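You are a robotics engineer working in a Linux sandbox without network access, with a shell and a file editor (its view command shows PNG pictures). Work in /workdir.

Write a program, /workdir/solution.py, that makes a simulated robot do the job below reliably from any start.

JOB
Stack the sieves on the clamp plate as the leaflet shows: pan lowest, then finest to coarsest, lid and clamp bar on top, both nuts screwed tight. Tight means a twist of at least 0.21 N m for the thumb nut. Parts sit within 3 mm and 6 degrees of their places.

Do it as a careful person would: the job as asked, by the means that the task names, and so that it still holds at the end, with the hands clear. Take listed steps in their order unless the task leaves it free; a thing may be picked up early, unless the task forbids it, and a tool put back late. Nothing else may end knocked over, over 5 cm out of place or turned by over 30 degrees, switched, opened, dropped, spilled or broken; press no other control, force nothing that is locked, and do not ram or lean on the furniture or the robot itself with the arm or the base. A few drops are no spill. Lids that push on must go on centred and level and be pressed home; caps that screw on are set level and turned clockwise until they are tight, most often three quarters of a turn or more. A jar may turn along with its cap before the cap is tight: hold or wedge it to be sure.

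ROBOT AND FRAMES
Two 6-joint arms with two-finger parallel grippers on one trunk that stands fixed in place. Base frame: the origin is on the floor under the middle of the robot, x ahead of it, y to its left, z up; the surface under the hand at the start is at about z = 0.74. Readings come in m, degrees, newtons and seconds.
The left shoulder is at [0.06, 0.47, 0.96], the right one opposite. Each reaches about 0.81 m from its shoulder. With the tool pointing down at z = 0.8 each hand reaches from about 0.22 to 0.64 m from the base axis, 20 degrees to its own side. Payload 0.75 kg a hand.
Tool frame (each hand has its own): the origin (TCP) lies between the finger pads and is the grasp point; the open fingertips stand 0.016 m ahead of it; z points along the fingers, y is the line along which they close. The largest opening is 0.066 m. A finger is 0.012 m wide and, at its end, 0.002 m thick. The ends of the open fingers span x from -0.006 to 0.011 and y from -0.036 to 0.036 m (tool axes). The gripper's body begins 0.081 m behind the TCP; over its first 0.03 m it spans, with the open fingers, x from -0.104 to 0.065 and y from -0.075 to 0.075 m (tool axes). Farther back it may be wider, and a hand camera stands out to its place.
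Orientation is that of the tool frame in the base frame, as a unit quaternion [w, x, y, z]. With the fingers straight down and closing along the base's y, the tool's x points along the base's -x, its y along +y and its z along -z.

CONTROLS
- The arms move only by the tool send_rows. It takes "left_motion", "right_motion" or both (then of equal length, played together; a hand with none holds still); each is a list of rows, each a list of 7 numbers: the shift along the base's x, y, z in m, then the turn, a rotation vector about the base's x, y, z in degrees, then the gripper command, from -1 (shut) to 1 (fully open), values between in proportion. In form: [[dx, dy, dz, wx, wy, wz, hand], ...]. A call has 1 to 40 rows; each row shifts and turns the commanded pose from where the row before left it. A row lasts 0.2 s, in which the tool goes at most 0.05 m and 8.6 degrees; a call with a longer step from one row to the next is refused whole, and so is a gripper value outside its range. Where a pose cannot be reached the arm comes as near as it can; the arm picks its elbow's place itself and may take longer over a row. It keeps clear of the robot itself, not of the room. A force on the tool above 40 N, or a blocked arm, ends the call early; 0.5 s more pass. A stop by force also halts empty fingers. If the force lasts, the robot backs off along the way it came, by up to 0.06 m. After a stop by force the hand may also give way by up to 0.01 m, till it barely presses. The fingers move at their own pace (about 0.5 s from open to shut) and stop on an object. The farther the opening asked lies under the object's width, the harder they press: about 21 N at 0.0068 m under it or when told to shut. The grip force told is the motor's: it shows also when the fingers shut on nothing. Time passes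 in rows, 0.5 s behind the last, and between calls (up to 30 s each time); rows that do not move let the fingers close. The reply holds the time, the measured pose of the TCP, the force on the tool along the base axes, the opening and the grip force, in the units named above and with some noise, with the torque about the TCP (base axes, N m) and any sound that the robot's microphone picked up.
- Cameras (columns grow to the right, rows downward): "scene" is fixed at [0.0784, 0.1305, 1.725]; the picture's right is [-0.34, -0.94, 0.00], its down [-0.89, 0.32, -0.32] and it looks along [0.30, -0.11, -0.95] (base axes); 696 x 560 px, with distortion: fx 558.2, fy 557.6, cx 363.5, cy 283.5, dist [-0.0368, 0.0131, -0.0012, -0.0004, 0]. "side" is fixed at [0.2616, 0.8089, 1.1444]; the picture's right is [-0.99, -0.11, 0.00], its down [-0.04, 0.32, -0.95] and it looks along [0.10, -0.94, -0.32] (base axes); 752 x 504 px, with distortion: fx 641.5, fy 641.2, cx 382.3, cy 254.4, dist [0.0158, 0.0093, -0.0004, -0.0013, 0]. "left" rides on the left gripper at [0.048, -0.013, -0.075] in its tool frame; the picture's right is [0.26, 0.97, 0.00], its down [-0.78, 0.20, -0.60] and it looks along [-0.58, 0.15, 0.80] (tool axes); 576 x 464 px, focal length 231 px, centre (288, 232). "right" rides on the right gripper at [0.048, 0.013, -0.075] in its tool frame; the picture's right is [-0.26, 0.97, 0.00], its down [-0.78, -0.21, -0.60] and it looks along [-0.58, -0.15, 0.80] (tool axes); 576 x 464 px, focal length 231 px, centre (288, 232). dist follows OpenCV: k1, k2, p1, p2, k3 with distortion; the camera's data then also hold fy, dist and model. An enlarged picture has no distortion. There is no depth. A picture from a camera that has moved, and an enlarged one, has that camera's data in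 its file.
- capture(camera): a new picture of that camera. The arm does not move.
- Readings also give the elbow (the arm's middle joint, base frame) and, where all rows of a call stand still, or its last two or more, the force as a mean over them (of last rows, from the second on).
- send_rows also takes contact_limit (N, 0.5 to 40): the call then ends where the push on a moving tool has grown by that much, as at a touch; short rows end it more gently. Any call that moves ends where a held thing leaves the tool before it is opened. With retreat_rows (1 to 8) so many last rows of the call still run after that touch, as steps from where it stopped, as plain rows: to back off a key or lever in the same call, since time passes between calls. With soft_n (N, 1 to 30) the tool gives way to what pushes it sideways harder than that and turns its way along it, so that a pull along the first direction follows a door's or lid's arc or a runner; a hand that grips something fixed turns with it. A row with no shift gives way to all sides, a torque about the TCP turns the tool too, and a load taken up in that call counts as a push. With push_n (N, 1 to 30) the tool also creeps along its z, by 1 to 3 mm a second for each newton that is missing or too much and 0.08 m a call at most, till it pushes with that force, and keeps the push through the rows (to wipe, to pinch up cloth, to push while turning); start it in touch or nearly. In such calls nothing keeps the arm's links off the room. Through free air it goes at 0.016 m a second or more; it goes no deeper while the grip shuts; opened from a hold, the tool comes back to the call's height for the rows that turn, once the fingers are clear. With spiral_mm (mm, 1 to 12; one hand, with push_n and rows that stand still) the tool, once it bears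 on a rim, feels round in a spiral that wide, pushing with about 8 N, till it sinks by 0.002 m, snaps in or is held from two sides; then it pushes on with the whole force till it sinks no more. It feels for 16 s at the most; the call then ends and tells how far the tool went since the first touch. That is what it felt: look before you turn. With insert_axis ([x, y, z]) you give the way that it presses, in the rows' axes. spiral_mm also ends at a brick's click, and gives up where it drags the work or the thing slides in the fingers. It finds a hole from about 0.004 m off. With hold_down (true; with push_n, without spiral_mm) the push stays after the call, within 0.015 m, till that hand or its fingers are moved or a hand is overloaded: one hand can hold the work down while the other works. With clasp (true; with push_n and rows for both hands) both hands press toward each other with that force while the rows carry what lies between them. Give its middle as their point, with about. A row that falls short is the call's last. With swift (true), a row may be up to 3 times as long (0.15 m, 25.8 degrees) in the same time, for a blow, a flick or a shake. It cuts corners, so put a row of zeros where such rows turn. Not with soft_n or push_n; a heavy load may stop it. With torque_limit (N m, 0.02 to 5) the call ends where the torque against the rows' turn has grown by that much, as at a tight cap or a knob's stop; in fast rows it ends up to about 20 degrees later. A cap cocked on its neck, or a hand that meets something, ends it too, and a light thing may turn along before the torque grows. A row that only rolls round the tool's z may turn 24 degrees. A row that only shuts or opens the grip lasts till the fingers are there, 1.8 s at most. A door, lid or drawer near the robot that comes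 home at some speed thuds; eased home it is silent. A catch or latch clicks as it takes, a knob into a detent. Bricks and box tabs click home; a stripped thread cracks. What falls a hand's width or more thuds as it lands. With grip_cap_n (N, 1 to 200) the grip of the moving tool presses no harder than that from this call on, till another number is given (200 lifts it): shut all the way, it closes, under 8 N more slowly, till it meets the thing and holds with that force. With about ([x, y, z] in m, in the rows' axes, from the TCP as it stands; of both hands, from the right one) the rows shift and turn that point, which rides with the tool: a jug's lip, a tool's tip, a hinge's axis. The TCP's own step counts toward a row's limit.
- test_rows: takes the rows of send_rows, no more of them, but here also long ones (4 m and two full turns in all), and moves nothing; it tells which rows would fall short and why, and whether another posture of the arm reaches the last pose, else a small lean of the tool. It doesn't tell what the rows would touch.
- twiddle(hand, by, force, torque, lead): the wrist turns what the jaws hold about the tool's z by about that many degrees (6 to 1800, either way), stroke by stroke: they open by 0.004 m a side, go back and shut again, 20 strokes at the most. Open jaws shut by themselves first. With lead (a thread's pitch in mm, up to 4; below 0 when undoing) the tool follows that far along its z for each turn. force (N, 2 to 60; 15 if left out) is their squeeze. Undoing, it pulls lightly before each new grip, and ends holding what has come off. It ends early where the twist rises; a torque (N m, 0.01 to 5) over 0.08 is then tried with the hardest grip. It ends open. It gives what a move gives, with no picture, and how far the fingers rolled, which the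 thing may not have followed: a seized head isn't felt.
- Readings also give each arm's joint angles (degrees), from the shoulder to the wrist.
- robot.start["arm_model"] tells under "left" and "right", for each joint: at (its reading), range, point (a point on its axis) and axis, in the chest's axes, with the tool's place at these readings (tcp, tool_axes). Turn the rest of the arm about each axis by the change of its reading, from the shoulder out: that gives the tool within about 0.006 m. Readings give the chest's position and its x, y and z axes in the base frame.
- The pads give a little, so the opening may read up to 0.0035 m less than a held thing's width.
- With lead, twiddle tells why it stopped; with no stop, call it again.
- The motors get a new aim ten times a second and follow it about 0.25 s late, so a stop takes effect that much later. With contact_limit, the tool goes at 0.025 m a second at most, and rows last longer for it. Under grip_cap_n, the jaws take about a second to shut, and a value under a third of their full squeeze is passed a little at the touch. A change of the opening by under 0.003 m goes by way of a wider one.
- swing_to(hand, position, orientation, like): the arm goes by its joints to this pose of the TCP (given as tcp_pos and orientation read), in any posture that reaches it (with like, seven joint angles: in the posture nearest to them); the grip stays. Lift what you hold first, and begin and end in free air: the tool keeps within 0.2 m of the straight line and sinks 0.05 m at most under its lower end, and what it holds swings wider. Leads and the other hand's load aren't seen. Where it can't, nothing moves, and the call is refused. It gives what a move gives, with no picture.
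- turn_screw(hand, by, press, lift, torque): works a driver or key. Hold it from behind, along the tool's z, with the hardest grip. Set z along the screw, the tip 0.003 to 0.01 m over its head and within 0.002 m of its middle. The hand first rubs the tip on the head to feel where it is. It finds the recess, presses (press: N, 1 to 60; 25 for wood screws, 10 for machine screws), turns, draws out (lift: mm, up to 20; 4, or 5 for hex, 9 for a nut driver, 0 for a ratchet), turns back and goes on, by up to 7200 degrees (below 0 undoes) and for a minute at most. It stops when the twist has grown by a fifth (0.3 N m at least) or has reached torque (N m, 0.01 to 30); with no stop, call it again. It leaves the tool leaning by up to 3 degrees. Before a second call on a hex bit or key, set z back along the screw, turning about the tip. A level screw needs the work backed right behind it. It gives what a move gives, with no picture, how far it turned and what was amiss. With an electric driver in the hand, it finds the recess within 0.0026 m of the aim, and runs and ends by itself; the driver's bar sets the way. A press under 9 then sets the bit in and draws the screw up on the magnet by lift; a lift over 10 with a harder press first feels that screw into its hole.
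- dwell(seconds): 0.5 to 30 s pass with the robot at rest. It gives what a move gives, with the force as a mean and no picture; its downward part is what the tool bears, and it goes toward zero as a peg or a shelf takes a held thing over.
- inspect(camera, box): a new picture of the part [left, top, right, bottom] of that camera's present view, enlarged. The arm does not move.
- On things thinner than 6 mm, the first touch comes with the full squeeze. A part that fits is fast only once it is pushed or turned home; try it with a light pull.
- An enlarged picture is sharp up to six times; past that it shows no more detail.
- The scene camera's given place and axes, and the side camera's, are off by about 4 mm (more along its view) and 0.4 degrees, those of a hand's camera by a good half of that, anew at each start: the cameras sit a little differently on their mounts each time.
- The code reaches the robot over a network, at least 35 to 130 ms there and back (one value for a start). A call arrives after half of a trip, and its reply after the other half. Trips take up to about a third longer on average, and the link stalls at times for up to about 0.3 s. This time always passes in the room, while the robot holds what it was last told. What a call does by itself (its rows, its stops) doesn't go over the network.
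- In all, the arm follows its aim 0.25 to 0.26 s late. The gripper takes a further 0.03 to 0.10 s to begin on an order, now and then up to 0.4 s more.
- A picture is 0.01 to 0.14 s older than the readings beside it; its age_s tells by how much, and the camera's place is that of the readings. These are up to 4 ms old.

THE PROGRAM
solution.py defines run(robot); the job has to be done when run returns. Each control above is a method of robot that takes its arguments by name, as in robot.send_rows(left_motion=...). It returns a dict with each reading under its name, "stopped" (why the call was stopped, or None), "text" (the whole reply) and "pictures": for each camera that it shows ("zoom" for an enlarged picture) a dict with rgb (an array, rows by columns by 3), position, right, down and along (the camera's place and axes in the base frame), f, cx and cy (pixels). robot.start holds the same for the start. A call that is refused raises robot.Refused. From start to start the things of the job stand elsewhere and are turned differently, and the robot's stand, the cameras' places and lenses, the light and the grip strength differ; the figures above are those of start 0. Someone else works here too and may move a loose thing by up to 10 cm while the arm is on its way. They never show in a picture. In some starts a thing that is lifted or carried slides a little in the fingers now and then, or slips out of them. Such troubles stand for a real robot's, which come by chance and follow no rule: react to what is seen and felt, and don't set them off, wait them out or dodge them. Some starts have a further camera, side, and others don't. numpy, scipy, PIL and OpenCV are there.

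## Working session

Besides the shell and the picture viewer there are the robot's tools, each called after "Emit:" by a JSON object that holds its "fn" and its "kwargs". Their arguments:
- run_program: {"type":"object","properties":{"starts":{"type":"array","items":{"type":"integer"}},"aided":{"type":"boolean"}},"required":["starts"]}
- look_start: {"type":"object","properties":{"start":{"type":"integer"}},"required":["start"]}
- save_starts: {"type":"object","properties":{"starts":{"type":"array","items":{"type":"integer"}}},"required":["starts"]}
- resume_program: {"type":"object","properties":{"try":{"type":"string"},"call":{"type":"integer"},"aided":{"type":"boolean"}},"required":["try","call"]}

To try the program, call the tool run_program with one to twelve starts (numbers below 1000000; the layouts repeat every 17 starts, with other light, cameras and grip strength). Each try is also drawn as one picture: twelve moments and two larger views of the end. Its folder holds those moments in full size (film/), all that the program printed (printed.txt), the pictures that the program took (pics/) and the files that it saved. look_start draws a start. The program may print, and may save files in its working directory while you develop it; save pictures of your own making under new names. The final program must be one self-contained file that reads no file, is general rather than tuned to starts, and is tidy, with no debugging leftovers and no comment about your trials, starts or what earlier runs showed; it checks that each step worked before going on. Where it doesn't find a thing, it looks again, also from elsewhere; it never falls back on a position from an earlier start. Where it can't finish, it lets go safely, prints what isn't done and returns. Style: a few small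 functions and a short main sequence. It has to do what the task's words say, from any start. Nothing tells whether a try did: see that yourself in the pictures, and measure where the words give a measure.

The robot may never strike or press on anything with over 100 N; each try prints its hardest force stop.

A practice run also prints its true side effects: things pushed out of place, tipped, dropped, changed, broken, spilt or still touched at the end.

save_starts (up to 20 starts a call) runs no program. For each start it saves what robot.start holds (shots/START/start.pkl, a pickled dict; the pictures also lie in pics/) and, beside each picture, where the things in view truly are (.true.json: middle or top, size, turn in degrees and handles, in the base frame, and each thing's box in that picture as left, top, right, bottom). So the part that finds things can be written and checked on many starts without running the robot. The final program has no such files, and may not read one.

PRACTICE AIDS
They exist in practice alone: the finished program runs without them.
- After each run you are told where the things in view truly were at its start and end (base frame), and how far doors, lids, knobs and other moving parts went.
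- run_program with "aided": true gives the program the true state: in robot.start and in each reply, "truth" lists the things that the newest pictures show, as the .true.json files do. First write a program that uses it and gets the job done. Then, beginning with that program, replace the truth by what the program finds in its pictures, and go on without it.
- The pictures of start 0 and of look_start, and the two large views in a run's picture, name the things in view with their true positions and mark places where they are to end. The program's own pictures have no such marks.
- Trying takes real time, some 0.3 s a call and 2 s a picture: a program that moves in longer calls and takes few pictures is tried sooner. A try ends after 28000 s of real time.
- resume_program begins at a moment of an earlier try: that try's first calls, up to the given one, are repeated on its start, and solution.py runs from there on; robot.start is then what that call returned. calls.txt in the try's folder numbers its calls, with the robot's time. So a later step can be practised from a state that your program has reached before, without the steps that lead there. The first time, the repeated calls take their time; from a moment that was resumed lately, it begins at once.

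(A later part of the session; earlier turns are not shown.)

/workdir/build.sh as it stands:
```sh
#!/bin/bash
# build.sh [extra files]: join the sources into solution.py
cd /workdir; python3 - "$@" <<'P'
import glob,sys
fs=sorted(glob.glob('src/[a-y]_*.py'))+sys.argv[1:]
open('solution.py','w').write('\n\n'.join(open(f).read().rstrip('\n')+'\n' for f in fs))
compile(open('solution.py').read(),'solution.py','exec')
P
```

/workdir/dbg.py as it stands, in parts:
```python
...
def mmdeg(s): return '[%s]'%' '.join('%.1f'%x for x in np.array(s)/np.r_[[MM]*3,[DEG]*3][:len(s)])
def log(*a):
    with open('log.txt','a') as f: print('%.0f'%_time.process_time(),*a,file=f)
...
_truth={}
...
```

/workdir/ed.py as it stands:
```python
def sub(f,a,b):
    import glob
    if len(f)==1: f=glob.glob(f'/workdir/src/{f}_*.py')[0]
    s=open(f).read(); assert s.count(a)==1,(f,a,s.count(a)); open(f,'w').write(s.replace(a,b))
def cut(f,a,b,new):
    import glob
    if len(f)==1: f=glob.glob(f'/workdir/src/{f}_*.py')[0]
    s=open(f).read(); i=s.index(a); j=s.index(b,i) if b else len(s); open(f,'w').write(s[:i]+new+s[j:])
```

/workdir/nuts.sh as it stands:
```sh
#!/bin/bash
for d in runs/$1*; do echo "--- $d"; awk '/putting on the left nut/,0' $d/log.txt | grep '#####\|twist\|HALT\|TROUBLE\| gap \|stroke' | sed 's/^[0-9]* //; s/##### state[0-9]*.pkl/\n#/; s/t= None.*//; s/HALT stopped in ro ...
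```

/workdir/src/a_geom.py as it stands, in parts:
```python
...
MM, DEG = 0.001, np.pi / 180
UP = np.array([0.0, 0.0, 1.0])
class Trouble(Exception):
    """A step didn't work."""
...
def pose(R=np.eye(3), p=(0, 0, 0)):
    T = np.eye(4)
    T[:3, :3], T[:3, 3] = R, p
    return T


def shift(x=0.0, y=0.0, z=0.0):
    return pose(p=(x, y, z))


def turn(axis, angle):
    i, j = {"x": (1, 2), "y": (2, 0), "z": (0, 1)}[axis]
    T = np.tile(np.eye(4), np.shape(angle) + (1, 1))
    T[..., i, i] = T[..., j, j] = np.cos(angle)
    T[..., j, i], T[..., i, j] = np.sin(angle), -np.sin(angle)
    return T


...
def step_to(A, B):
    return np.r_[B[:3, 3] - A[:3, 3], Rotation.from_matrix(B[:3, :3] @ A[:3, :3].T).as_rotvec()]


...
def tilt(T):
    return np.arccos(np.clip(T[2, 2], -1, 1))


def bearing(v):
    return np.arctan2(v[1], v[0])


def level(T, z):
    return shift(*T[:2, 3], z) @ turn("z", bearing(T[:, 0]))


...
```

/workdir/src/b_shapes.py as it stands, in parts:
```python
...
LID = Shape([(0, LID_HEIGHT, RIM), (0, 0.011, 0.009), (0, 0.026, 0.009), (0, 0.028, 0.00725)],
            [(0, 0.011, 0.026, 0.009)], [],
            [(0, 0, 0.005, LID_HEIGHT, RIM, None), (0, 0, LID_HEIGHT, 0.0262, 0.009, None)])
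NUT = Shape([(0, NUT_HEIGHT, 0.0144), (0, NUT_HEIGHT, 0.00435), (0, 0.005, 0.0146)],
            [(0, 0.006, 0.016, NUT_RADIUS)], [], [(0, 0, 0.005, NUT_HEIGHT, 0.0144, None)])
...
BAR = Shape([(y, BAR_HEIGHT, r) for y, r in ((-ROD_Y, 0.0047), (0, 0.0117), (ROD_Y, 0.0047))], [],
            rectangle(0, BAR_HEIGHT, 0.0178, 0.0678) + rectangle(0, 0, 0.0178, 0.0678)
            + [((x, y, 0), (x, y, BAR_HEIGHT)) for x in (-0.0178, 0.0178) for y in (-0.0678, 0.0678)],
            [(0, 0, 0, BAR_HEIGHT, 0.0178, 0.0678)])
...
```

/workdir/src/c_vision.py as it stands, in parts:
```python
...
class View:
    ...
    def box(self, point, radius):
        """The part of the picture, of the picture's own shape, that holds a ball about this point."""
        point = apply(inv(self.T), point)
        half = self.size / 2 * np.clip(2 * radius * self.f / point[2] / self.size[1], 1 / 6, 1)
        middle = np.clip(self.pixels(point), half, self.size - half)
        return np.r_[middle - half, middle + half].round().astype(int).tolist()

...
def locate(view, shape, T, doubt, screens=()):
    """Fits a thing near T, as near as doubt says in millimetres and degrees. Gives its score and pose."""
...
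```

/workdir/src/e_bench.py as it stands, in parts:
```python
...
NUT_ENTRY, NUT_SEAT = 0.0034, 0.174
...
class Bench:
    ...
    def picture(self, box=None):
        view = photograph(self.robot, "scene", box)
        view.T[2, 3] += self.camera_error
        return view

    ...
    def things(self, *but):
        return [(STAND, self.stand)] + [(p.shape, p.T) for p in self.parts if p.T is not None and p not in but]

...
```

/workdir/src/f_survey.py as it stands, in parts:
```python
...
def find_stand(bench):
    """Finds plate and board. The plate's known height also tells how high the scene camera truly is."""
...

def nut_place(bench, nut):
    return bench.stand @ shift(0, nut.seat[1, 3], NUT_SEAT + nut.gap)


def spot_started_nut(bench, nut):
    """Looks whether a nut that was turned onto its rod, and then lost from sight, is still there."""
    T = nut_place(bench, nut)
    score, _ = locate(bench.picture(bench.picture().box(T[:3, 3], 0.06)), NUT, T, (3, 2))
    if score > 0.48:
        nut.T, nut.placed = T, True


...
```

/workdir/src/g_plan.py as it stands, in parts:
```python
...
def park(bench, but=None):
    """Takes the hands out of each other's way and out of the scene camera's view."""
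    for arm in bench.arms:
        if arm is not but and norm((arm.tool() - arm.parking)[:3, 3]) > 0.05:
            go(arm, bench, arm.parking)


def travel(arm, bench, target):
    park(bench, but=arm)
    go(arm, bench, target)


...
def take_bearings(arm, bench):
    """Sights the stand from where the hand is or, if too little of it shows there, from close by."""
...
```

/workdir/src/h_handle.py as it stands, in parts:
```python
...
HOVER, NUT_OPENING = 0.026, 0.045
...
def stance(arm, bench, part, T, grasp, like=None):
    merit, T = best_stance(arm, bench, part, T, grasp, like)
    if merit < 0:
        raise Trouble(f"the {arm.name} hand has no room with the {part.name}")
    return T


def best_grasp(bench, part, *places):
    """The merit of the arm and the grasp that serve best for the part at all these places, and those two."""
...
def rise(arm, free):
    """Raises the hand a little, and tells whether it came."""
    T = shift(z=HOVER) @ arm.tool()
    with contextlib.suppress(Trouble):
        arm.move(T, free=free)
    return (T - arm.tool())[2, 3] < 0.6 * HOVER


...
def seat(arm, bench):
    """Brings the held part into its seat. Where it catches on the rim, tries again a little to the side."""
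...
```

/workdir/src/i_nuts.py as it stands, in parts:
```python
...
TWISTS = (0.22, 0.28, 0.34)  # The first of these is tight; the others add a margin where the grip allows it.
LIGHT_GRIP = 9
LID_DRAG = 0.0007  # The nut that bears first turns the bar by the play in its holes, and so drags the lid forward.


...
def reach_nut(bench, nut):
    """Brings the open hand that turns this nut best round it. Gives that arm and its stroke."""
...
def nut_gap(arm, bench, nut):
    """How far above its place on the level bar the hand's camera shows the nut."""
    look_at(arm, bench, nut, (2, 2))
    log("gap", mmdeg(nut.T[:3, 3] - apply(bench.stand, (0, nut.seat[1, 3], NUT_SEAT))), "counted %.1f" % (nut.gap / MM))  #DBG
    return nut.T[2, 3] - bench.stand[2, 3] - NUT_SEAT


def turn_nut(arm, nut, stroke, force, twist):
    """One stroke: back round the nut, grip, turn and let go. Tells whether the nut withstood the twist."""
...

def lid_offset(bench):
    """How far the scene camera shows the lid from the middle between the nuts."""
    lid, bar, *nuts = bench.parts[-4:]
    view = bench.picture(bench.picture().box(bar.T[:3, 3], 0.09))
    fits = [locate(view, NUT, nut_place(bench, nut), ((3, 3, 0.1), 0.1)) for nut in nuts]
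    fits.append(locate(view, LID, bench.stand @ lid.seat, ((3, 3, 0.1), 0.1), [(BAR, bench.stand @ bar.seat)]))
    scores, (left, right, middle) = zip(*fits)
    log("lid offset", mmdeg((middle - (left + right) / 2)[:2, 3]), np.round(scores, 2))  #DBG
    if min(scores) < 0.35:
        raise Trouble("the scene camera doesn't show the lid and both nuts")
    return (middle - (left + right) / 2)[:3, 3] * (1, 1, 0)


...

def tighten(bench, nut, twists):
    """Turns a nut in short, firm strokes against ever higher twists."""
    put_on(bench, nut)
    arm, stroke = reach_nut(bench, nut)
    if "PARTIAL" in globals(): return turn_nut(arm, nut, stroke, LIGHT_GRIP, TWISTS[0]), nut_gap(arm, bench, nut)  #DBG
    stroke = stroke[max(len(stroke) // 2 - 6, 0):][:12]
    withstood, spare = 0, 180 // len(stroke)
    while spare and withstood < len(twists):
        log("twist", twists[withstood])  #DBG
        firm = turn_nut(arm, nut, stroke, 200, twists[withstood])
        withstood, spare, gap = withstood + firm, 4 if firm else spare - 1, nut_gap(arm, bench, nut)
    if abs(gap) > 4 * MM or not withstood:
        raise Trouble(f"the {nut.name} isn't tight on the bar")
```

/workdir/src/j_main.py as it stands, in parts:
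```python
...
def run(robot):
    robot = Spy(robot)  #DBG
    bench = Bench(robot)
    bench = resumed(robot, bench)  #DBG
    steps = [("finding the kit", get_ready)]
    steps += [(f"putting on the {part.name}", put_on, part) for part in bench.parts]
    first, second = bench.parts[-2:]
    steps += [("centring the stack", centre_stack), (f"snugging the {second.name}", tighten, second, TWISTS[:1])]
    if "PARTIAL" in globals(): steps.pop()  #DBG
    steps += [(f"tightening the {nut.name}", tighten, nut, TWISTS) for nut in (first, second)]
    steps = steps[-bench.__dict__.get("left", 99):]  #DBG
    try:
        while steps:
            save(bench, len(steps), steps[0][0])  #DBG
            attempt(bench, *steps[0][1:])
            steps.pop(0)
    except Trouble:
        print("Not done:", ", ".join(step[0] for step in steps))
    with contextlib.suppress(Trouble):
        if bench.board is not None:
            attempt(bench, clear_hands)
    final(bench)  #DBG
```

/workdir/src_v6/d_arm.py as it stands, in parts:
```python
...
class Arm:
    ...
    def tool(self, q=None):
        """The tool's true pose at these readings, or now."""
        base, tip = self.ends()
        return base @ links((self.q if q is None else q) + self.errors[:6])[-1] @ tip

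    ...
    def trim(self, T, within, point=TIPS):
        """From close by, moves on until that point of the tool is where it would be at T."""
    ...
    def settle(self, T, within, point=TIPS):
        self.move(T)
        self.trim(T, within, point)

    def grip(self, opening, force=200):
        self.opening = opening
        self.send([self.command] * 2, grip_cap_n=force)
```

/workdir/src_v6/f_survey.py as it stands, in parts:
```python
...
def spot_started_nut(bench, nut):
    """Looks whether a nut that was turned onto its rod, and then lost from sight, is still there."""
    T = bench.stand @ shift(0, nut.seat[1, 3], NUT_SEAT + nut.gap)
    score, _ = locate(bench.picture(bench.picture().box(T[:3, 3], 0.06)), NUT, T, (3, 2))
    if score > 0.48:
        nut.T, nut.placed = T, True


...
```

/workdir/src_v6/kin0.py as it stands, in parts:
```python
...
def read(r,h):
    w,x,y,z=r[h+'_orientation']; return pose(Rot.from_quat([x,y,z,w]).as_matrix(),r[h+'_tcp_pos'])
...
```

```bash
cd /workdir && grep -E "twist|gap |HALT|#####|TROUBLE" runs/049_start212/log.txt | sed -n '/snugging/,$p' | sed 's/^[0-9]* //' | cut -c1-90 | tr '\n' ';' | sed 's/#####/\n#/g; s/stopped in row//g; s/hand): the//g' | cut -c1-3500
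python3 - <<'EOF'
from ed import *
cut('i','def lid_offset(','def tighten(','')
s=open('src/i_nuts.py').read()
s=s.replace('LID_DRAG = 0.0007  # The nut that bears first turns the bar by the play in its holes, and so drags the lid forward.\n','')
s+='''

# ---------------------------------------------------------------- keeping the stack straight

# In the stand's axes: how far the bar, turning in the play of its holes, drags the lid as the right nut is snugged,
# and how far the lid then comes over as the left nut levels the bar.
LID_DRAG, LID_SETTLING = np.array([(0.9, 0, 0), (0.35, 0.7, 0)]) * MM


def lid_offset(bench):
    """How far the scene camera shows the lid from the middle between the nuts, in the stand's axes."""
    lid, bar, *nuts = bench.parts[-4:]
    park(bench)
    view, doubt = bench.picture(bench.picture().box(bar.T[:3, 3], 0.09)), ((3, 3, 0.1), 0.1)
    fits = [locate(view, NUT, bench.stand @ level(nut.seat, NUT_SEAT), doubt) for nut in nuts]
    fits.append(locate(view, LID, bench.stand @ lid.seat, doubt, [(BAR, bench.stand @ bar.seat)]))
    scores, (left, right, middle) = zip(*fits)
    log("lid offset", mmdeg((middle - (left + right) / 2)[:2, 3]), np.round(scores, 2))  #DBG
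    if min(scores) < 0.3:
        raise Trouble("the scene camera doesn't show the lid and both nuts")
    return (middle - (left + right) / 2)[:3, 3] @ bench.stand[:3, :3] * (1, 1, 0)


def ease(bench, nut):
    """Undoes a nut by about a turn."""
    arm, stroke = reach_nut(bench, nut)
    for _ in range(round(78 / (len(stroke) - 1))):
        turn_nut(arm, nut, stroke[::-1], 200, 1.0)
        nut_gap(arm, bench, nut)


def centre_lid(bench):
    """Shifts the lid, and the sieves with it, by the end of its knob, which stands out of the bar."""
    lid, off = bench.parts[-4], lid_offset(bench)
    find_stand(bench)
    lid.T = bench.stand @ pose(p=off) @ lid.seat
    knob = shift(z=0.006) @ lid.T
    _, arm, grasp = best_grasp(bench, lid, knob)
    T, arm.opening = stance(arm, bench, lid, knob, grasp), grasp.opening
    travel(arm, bench, shift(z=HOVER) @ T)
    take_bearings(arm, bench)
    _, seen = locate(arm.picture(), LID, lid.T, ((1.5, 1.5, 0.5), 0.3), bench.things(lid))
    T = pose(p=(seen - lid.T)[:3, 3]) @ T
    arm.settle(shift(z=HOVER / 2) @ T, within=2 * MM)
    arm.settle(T, within=0.9 * MM)
    log("at knob", arm.name, round(180 - tilt(T) / DEG), round(bearing(T[:, 2]) / DEG), mmdeg(step_to(T, arm.tool())), "off", mmdeg(off))  #DBG
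    try:
        arm.grip(0)
        arm.trim(pose(p=MM * UP - bench.stand[:3, :3] @ (off + LID_DRAG)) @ T, within=0.5 * MM)
        log("drawn", mmdeg(step_to(T, arm.tool())), arm.width)  #DBG
    finally:
        arm.grip(grasp.opening)
    rise(arm, free=True)


def snug(bench, nut):
    """Snugs the last nut. If the turning has rocked the stack askew, straightens it and snugs the nut again."""
    tighten(bench, nut, TWISTS[:1])
    for _ in range(3):
        if "FORCE" in globals() and forced(bench, _): pass  #DBG
        else:  #DBG
         if norm(lid_offset(bench) + LID_SETTLING) < 2.2 * MM: return  #DBG
        if 0:  #DBG
         pass  #DBG
        ease(bench, nut)
        centre_lid(bench)
        tighten(bench, nut, TWISTS[:1])


def check_stack(bench):
    if norm(lid_offset(bench)) > 3 * MM:
        raise Trouble("the stack stands askew")
'''
s=s.replace('''        if "FORCE" in globals() and forced(bench, _): pass  #DBG
        else:  #DBG
         if norm(lid_offset(bench) + LID_SETTLING) < 2.2 * MM: return  #DBG
        if 0:  #DBG
         pass  #DBG
        ease(bench, nut)
''','''        if norm(lid_offset(bench) + LID_SETTLING) < 2.2 * MM:
            return
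        find_stand(bench)
        ease(bench, nut)
''')
open('src/i_nuts.py','w').write(s)
sub('f','''def nut_place(bench, nut):
    return bench.stand @ shift(0, nut.seat[1, 3], NUT_SEAT + nut.gap)


''','')
sub('f','T = nut_place(bench, nut)','T = bench.stand @ shift(0, nut.seat[1, 3], NUT_SEAT + nut.gap)')
sub('j','''("centring the stack", centre_stack), (f"snugging the {second.name}", tighten, second, TWISTS[:1])]''','''(f"snugging the {second.name}", snug, second)]''')
sub('j','''for nut in (first, second)]
''','''for nut in (first, second)]
    steps += [("centring the stack", check_stack)]
''')
EOF
cat > flip2.py <<'EOF'
_snug,_ease,_centre=snug,ease,centre_lid
_did=set()
def tell(bench,what):
    off=lid_offset(bench)
    T=_truth.get('now') or [];pl=np.mean([t['centre'] for t in T if 'nut' in t['name']],0)
    log('STACK',what,mmdeg(off[:2]),[mmdeg((np.array(t['centre'])-pl)[:2]) for t in T if 'centre' in t and 'nut' not in t['name'] and norm((np.array(t['centre'])-pl)[:2])<.02],[t['centre'] for t in T if 'nut' in t['name']])
    return off
def snug(bench,nut):
    if not _did:
        _did.add(1)
        tighten(bench,nut,TWISTS[:1]);tell(bench,'snug');find_stand(bench)
        ease(bench,nut);tell(bench,'eased');centre_lid(bench)
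    _snug(bench,nut);tell(bench,'snug again')
_final=final
def final(bench):
    with contextlib.suppress(Exception): print('lid at the end',mmdeg(tell(bench,'end')))
    _final(bench)
EOF
./build.sh dbg.py flip2.py
```

```text
# state985.pkl snugging the right nut t= None 06:24:07;twist 0.22;gap [0.4 -0.5 1.6] counted 1.1;twist 0.22;gap [0.9 -0.3 1.3] counted 1.1;twist 0.22;gap [0.7 -0.8 1.2] counted 1.1;twist 0.22;gap [1.1 -0.5 0.8] counted 1.1;twist 0.22;gap [1.3 -0.6 0.7] counted 1.1;twist 0.22;gap [1.2 -0.8 0.6] counted 1.1;twist 0.22;gap [1.3 -1.0 0.5] counted 1.1;twist 0.22;gap [1.7 -0.8 0.2] counted 1.1;twist 0.22;gap [1.7 -0.6 -0.0] counted 1.1;twist 0.22;gap [1.8 -1.0 -0.2] counted 1.1;twist 0.22;gap [2.0 -0.9 -0.4] counted 1.1;twist 0.22;HALT  6 (right  torque grew by the amount asked; the commanded pos;gap [1.0 -0.9 -0.2] counted 1.1;
# state1056.pkl tightening the left nut t= None 06:27:25;twist 0.22;gap [2.8 -1.2 1.0] counted 1.0;twist 0.22;gap [2.4 -0.9 1.3] counted 1.0;twist 0.22;gap [2.9 -1.4 0.8] counted 1.0;twist 0.22;gap [2.6 -0.9 0.8] counted 1.0;twist 0.22;gap [3.5 -1.5 0.5] counted 1.0;twist 0.22;gap [2.3 -0.8 0.4] counted 1.0;twist 0.22;gap [3.0 -1.1 0.1] counted 1.0;twist 0.22;gap [2.6 -0.7 -0.1] counted 1.0;twist 0.22;gap [2.8 -0.8 -0.0] counted 1.0;twist 0.22;gap [3.0 -1.0 -0.2] counted 1.0;twist 0.22;gap [2.6 -0.5 -0.4] counted 1.0;twist 0.22;gap [2.6 -0.7 -0.4] counted 1.0;twist 0.22;gap [2.7 -0.5 -0.4] counted 1.0;twist 0.22;gap [2.9 -0.6 -0.6] counted 1.0;twist 0.22;gap [2.7 -0.5 -0.4] counted 1.0;TROUBLE the left nut isn't tight on the bar attempt>tighten;twist 0.22;gap [-0.5 0.0 -0.5] counted 1.0;twist 0.22;gap [-0.3 -0.1 -0.4] counted 1.0;twist 0.22;gap [-0.2 -0.2 -0.4] counted 1.0;twist 0.22;HALT  8 (left  torque grew by the amount asked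; the commanded pose;gap [0.2 0.2 -0.9] counted 1.0;twist 0.28;gap [-0.4 0.2 -0.6] counted 1.0;twist 0.28;gap [-0.3 0.2 -0.3] counted 1.0;twist 0.28;gap [-0.3 -0.0 -0.6] counted 1.0;twist 0.28;gap [-0.2 0.0 -0.3] counted 1.0;
# state1207.pkl tightening the right nut t= None 06:35:22;twist 0.22;HALT  7 (right  torque grew by the amount asked; the commanded pos;gap [0.9 0.6 -0.1] counted 1.1;twist 0.28;gap [1.8 0.6 -0.5] counted 1.1;twist 0.28;gap [1.7 0.6 -0.4] counted 1.1;twist 0.28;gap [1.7 0.6 -0.2] counted 1.1;twist 0.28;gap [2.0 0.5 -0.5] counted 1.1;
# state1254.pkl end t= None 06:37:04;
```

```bash
cd /workdir && ls && ls runs | tail -30 && cat flip2.py && cat src/i_nuts.py src/j_main.py
```

```text
a1.py
a10.py
a11.py
a12.py
a13.py
a14.py
a15.py
a2.py
a3.py
a3h.py
a4.py
a5.py
a6.py
a7.py
a8.py
a9.py
b1.py
b2.py
b3.py
b4.py
b5.py
b6.py
build.sh
bundle.py
c1.py
c2.py
c3.py
d1.py
d2.py
d3.py
d4.py
d5.py
d6.py
dbg.py
drop.py
drop2.py
dump.py
dv.py
e1.py
e2.py
e3.py
ed.py
fin.py
fin2.py
final.sh
final_v1.py
flip.py
flip2.py
g1.py
g2.py
g3.py
g4.py
g5.py
lg.sh
mont.py
nuts.sh
off.py
partial.py
picks.py
pics
runs
s1.py
s2.py
s3.py
s4.py
s5.py
s6.py
seaterr.py
sh.sh
shots
solution.py
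src
src_v1
src_v2
src_v3
src_v4
src_v5
src_v6
st.py
st.sh
start0
t1.py
t2.py
t3.py
t4.py
t5.py
t6.py
t7.py
t8.py
t9.py
v
046_start217
046_start218
047_start214
047_start215
047_start216
047_start219
047_start220
047_start221
047_start222
047_start223
047_start224
047_start225
047_start226
047_start227
048_start0
048_start12
048_start15
048_start3
048_start6
048_start8
049_start207
049_start208
049_start212
049_start213
049_start216
049_start218
049_start221
049_start224
049_start225
049_start227
_snug,_ease,_centre=snug,ease,centre_lid
_did=set()
def tell(bench,what):
    off=lid_offset(bench)
    T=_truth.get('now') or [];pl=np.mean([t['centre'] for t in T if 'nut' in t['name']],0)
    log('STACK',what,mmdeg(off[:2]),[mmdeg((np.array(t['centre'])-pl)[:2]) for t in T if 'centre' in t and 'nut' not in t['name'] and norm((np.array(t['centre'])-pl)[:2])<.02],[t['centre'] for t in T if 'nut' in t['name']])
    return off
def snug(bench,nut):
    if not _did:
        _did.add(1)
        tighten(bench,nut,TWISTS[:1]);tell(bench,'snug');find_stand(bench)
        ease(bench,nut);tell(bench,'eased');centre_lid(bench)
    _snug(bench,nut);tell(bench,'snug again')
_final=final
def final(bench):
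    with contextlib.suppress(Exception): print('lid at the end',mmdeg(tell(bench,'end')))
    _final(bench)
# ---------------------------------------------------------------- the nuts

TWISTS = (0.22, 0.28, 0.34)  # The first of these is tight; the others add a margin where the grip allows it.
LIGHT_GRIP = 9


def upside_down(arm):
    """Whether the nut in the fingers has its collar on top."""
    view = arm.close_up(NUT, arm.tool() @ arm.hold)
    upright, upturned = (locate(view, look, arm.tool() @ arm.hold, (2, 2))[0] for look in NUT_LOOKS)
    log("which way", round(upright, 2), round(upturned, 2))  #DBG
    return upturned > upright


def easiest_swing(arm, bench):
    """Poses, 5 degrees apart, that swing the hand a quarter turn about its fingertips at a free spot of the board."""
    def room(swing):
        gap = arm.clearance(shift(z=0.016) @ swing[::3], bench.obstacles(arm.part), WIDEST).min()
        return min(arm.leeway([swing[::3], shift(z=0.04) @ swing[::3]]).min() / (20 * DEG), 2 if gap > 0.008 else 0)

    swings = [hand_at(spot[:3, 3], heading, np.arange(50, -41, -5) * DEG) for heading in np.arange(0, 360, 30) * DEG
              for spot in free_spots(bench, arm.part, arm.shoulder[:3, 3])[::2]]
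    merit, swing = best((room(swing), swing) for swing in swings)
    log("swing", arm.name, round(merit, 2), apply(swing[0], TIPS), round(bearing(swing[0][:, 2]) / DEG))  #DBG
    if merit < 0.1:
        raise Trouble(f"the {arm.name} hand has no room to turn the {arm.part.name} over")
    return swing


def turn_over(arm, bench):
    """Turns the nut in the fingers over, in two swings; between them it stands on its knurled edge."""
    swing = easiest_swing(arm, bench)
    as_held = np.abs((swing @ arm.hold)[:, 2, 2] - 1).argmin()
    travel(arm, bench, shift(z=0.035) @ swing[as_held])
    land(arm, shift(z=0.006) @ swing[as_held])
    for start, low, high in ((as_held, 0.008, 0.013), (-1, 0.0135, 0.009)):
        arm.grip(NUT_OPENING + 0.01)
        arm.follow(shift(z=0.035) @ swing[start::-1])
        peek(arm, bench)  #DBG
        arm.settle(shift(z=low) @ swing[0], MM)
        arm.grip(0)
        peek(arm, bench)  #DBG
        if not holds(arm):
            break
        arm.follow(shift(z=0.035) @ swing)
        land(arm, shift(z=high) @ swing[-1])
        peek(arm, bench)  #DBG
    release(arm)


def widest_stroke(arm, bench, nut, grasp):
    """The tool's poses in the nut's frame, 5 degrees apart, in the widest easy clockwise stroke round it."""
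    T = level(bench.stand @ nut.seat, bench.stand[2, 3] + NUT_SEAT + 0.002)
    poses, room = stances(arm, bench, nut, T, grasp)
    room[arm.joints(poses)[:, 2] < STEADY_ELBOW - 7 * DEG] = 0
    order = np.roll(np.arange(len(room)), -room.argmin())[::-1]
    runs = [list(run) for ample, run in itertools.groupby(order, lambda i: room[i] > 0.3) if ample]
    stroke = poses[max(runs, key=len, default=[])]
    while len(stroke) > 27 or len(stroke) > 16 and arm.leeway(stroke[[0, -1]]).min() < 14 * DEG:
        stroke = stroke[1:] if arm.leeway(stroke[0]) < arm.leeway(stroke[-1]) else stroke[:-1]
    return pose(p=-T[:3, 3]) @ stroke


def start_thread(arm, bench):
    """Turns the nut that the hand has set on its rod as far as the arm easily can, pressing lightly."""
    T = level(arm.tool() @ arm.hold, (bench.stand @ arm.part.seat)[2, 3] - 2 * MM)
    path = T @ turn("z", -np.arange(5, 95, 5) * DEG) @ inv(arm.hold)
    leeway = np.minimum(arm.leeway(path), arm.leeway(shift(z=HOVER) @ path))
    easy = (leeway > 6 * DEG) & (arm.clearance(path, bench.obstacles(arm.part), NUT_OPENING) > 0)
    count = max(np.cumprod(easy).sum(), 1)
    log("start thread", count * 5)  #DBG
    arm.part.gap = ROD_TOP - NUT_ENTRY - NUT_SEAT - PITCH * count / 72
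    with contextlib.suppress(Trouble):
        arm.follow(path[:count], free=False)


def reach_nut(bench, nut):
    """Brings the open hand that turns this nut best round it. Gives that arm and its stroke."""
    strokes = [(arm, widest_stroke(arm, bench, nut, grasp)) for arm in bench.arms for grasp in grasps(NUT)]
    _, arm, stroke = best((len(s) and len(s) - 40 * s[0, 2, 2], arm, s) for arm, s in strokes)
    log("stroke", arm.name, len(stroke), len(stroke) and 180 - tilt(stroke[0]) / DEG)  #DBG
    if len(stroke) < 4:
        raise Trouble(f"no hand has room to turn the {nut.name}")
    arm.opening = NUT_OPENING
    travel(arm, bench, pose(p=nut.T[:3, 3] + HOVER * UP) @ stroke[len(stroke) // 2])
    take_bearings(arm, bench)
    look_at(arm, bench, nut, (3, 2))
    arm.settle(pose(p=nut.T[:3, 3]) @ stroke[len(stroke) // 2], within=2 * MM)
    return arm, stroke


def nut_gap(arm, bench, nut):
    """How far above its place on the level bar the hand's camera shows the nut."""
    look_at(arm, bench, nut, (2, 2))
    log("gap", mmdeg(nut.T[:3, 3] - apply(bench.stand, (0, nut.seat[1, 3], NUT_SEAT))), "counted %.1f" % (nut.gap / MM))  #DBG
    return nut.T[2, 3] - bench.stand[2, 3] - NUT_SEAT


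def turn_nut(arm, nut, stroke, force, twist):
    """One stroke: back round the nut, grip, turn and let go. Tells whether the nut withstood the twist."""
    path = pose(p=nut.T[:3, 3]) @ stroke
    here = norm(path[:, :3, :3] - arm.tool()[:3, :3], axis=(1, 2)).argmin()
    arm.follow(path[:here + 1:3][::-1])
    arm.trim(path[0], 2.5 * MM)
    try:
        arm.grip(0, force)
        if arm.width < 1.7 * NUT_RADIUS:
            raise Trouble(f"the {nut.name} isn't between the fingers")
        arm.follow(path[:0:-3][::-1] if force == LIGHT_GRIP else path[1:], free=False, torque_limit=twist)
        return False
    except Trouble as stop:
        if not any(word in str(stop) for word in ("torque", "left the tool")):
            raise
        return "torque" in str(stop)
    finally:
        arm.grip(NUT_OPENING)


def run_down(bench, nut):
    """Spins a nut down till it is a millimetre above the bar, and no farther: alone it would tip the bar.

    The turns tell its height best; the camera tells if it stays behind them.
    """
    arm, stroke = reach_nut(bench, nut)
    lead, misjudged = PITCH * (len(stroke) - 1) / 72, nut_gap(arm, bench, nut) - nut.gap
    for count in range(1, int(10 * MM / lead)):
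        turn_nut(arm, nut, stroke, LIGHT_GRIP, TWISTS[0])
        nut.T, nut.gap = shift(z=-lead) @ nut.T, nut.gap - lead
        if count % 3 == 0:
            nut.gap = max(nut.gap, nut_gap(arm, bench, nut) - misjudged - MM)
        if nut.gap < MM + lead / 2:
            return
    if nut.gap > 5 * MM:
        nut.placed, nut.gap = False, 0
    raise Trouble(f"the {nut.name} doesn't run down its rod")


def tighten(bench, nut, twists):
    """Turns a nut in short, firm strokes against ever higher twists."""
    put_on(bench, nut)
    arm, stroke = reach_nut(bench, nut)
    if "PARTIAL" in globals(): return turn_nut(arm, nut, stroke, LIGHT_GRIP, TWISTS[0]), nut_gap(arm, bench, nut)  #DBG
    stroke = stroke[max(len(stroke) // 2 - 6, 0):][:12]
    withstood, spare = 0, 180 // len(stroke)
    while spare and withstood < len(twists):
        log("twist", twists[withstood])  #DBG
        firm = turn_nut(arm, nut, stroke, 200, twists[withstood])
        withstood, spare, gap = withstood + firm, 4 if firm else spare - 1, nut_gap(arm, bench, nut)
    if abs(gap) > 4 * MM or not withstood:
        raise Trouble(f"the {nut.name} isn't tight on the bar")


# ---------------------------------------------------------------- keeping the stack straight

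# In the stand's axes: how far the bar, turning in the play of its holes, drags the lid as the right nut is snugged,
# and how far the lid then comes over as the left nut levels the bar.
LID_DRAG, LID_SETTLING = np.array([(0.9, 0, 0), (0.35, 0.7, 0)]) * MM


def lid_offset(bench):
    """How far the scene camera shows the lid from the middle between the nuts, in the stand's axes."""
    lid, bar, *nuts = bench.parts[-4:]
    park(bench)
    view, doubt = bench.picture(bench.picture().box(bar.T[:3, 3], 0.09)), ((3, 3, 0.1), 0.1)
    fits = [locate(view, NUT, bench.stand @ level(nut.seat, NUT_SEAT), doubt) for nut in nuts]
    fits.append(locate(view, LID, bench.stand @ lid.seat, doubt, [(BAR, bench.stand @ bar.seat)]))
    scores, (left, right, middle) = zip(*fits)
    log("lid offset", mmdeg((middle - (left + right) / 2)[:2, 3]), np.round(scores, 2))  #DBG
    if min(scores) < 0.3:
        raise Trouble("the scene camera doesn't show the lid and both nuts")
    return (middle - (left + right) / 2)[:3, 3] @ bench.stand[:3, :3] * (1, 1, 0)


def ease(bench, nut):
    """Undoes a nut by about a turn."""
    arm, stroke = reach_nut(bench, nut)
    for _ in range(round(78 / (len(stroke) - 1))):
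        turn_nut(arm, nut, stroke[::-1], 200, 1.0)
        nut_gap(arm, bench, nut)


def centre_lid(bench):
    """Shifts the lid, and the sieves with it, by the end of its knob, which stands out of the bar."""
    lid, off = bench.parts[-4], lid_offset(bench)
    find_stand(bench)
    lid.T = bench.stand @ pose(p=off) @ lid.seat
    knob = shift(z=0.006) @ lid.T
    _, arm, grasp = best_grasp(bench, lid, knob)
    T, arm.opening = stance(arm, bench, lid, knob, grasp), grasp.opening
    travel(arm, bench, shift(z=HOVER) @ T)
    take_bearings(arm, bench)
    _, seen = locate(arm.picture(), LID, lid.T, ((1.5, 1.5, 0.5), 0.3), bench.things(lid))
    T = pose(p=(seen - lid.T)[:3, 3]) @ T
    arm.settle(shift(z=HOVER / 2) @ T, within=2 * MM)
    arm.settle(T, within=0.9 * MM)
    log("at knob", arm.name, round(180 - tilt(T) / DEG), round(bearing(T[:, 2]) / DEG), mmdeg(step_to(T, arm.tool())), "off", mmdeg(off))  #DBG
    try:
        arm.grip(0)
        arm.trim(pose(p=MM * UP - bench.stand[:3, :3] @ (off + LID_DRAG)) @ T, within=0.5 * MM)
        log("drawn", mmdeg(step_to(T, arm.tool())), arm.width)  #DBG
    finally:
        arm.grip(grasp.opening)
    rise(arm, free=True)


def snug(bench, nut):
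    """Snugs the last nut. If the turning has rocked the stack askew, straightens it and snugs the nut again."""
    tighten(bench, nut, TWISTS[:1])
    for _ in range(3):
        if norm(lid_offset(bench) + LID_SETTLING) < 2.2 * MM:
            return
        find_stand(bench)
        ease(bench, nut)
        centre_lid(bench)
        tighten(bench, nut, TWISTS[:1])


def check_stack(bench):
    if norm(lid_offset(bench)) > 3 * MM:
        raise Trouble("the stack stands askew")
# ---------------------------------------------------------------- the job

def get_ready(bench):
    """Clears the scene camera's view, finds the things and learns where the hands truly are."""
    if bench.board is None:
        for arm in bench.arms:
            arm.move(arm.parking, pace=1.5)
        survey(bench)
    for arm in bench.arms:
        calibrate(arm, bench)


def clear_hands(bench):
    """Sets down what a hand still holds, and takes both hands away."""
    for arm in [arm for arm in bench.arms if arm.part]:
        part = arm.part
        part.mishaps.append(arm.name)
        if holds(arm):
            lift(arm)
            set_down(arm, bench, free_spots(bench, part, arm.tool()[:3, 3]))
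        else:  # Unless it shows elsewhere, it has fallen onto the stack.
            arm.grip(present_grasp(arm).opening)
            arm.part, part.T = None, bench.stand @ part.seat
    park(bench)


def attempt(bench, step, *args):
    """Looks whether the stand has shifted and does a step; if that fails, looks at everything and tries again."""
    for tries in range(10):
        if tries > 5: break  #DBG
        try:
            if bench.board is not None:
                clear_hands(bench)
                (survey if tries else find_stand)(bench)
            return step(bench, *args)
        except (Trouble, bench.robot.Refused) as trouble:
            print("Setback:", trouble)
            log("TROUBLE", trouble, tb())  #DBG
    raise Trouble("too many setbacks")


def put_on(bench, part):
    if not part.placed:
        place(bench, part)
    if "PARTIAL" in globals(): return  #DBG
    if part.gap > 1.5 * MM:
        run_down(bench, part)


def run(robot):
    robot = Spy(robot)  #DBG
    bench = Bench(robot)
    bench = resumed(robot, bench)  #DBG
    steps = [("finding the kit", get_ready)]
    steps += [(f"putting on the {part.name}", put_on, part) for part in bench.parts]
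    first, second = bench.parts[-2:]
    steps += [(f"snugging the {second.name}", snug, second)]
    if "PARTIAL" in globals(): steps.pop()  #DBG
    steps += [(f"tightening the {nut.name}", tighten, nut, TWISTS) for nut in (first, second)]
    steps += [("centring the stack", check_stack)]
    steps = steps[-bench.__dict__.get("left", 99):]  #DBG
    try:
        while steps:
            save(bench, len(steps), steps[0][0])  #DBG
            attempt(bench, *steps[0][1:])
            steps.pop(0)
    except Trouble:
        print("Not done:", ", ".join(step[0] for step in steps))
    with contextlib.suppress(Trouble):
        if bench.board is not None:
            attempt(bench, clear_hands)
    final(bench)  #DBG
```

```bash
cd /workdir && ./build.sh dbg.py flip2.py && python3 -c "import ast;ast.parse(open('solution.py').read())" && python3 -m pyflakes solution.py 2>/dev/null | head; wc -l solution.py
```

```text
1692 solution.py
```

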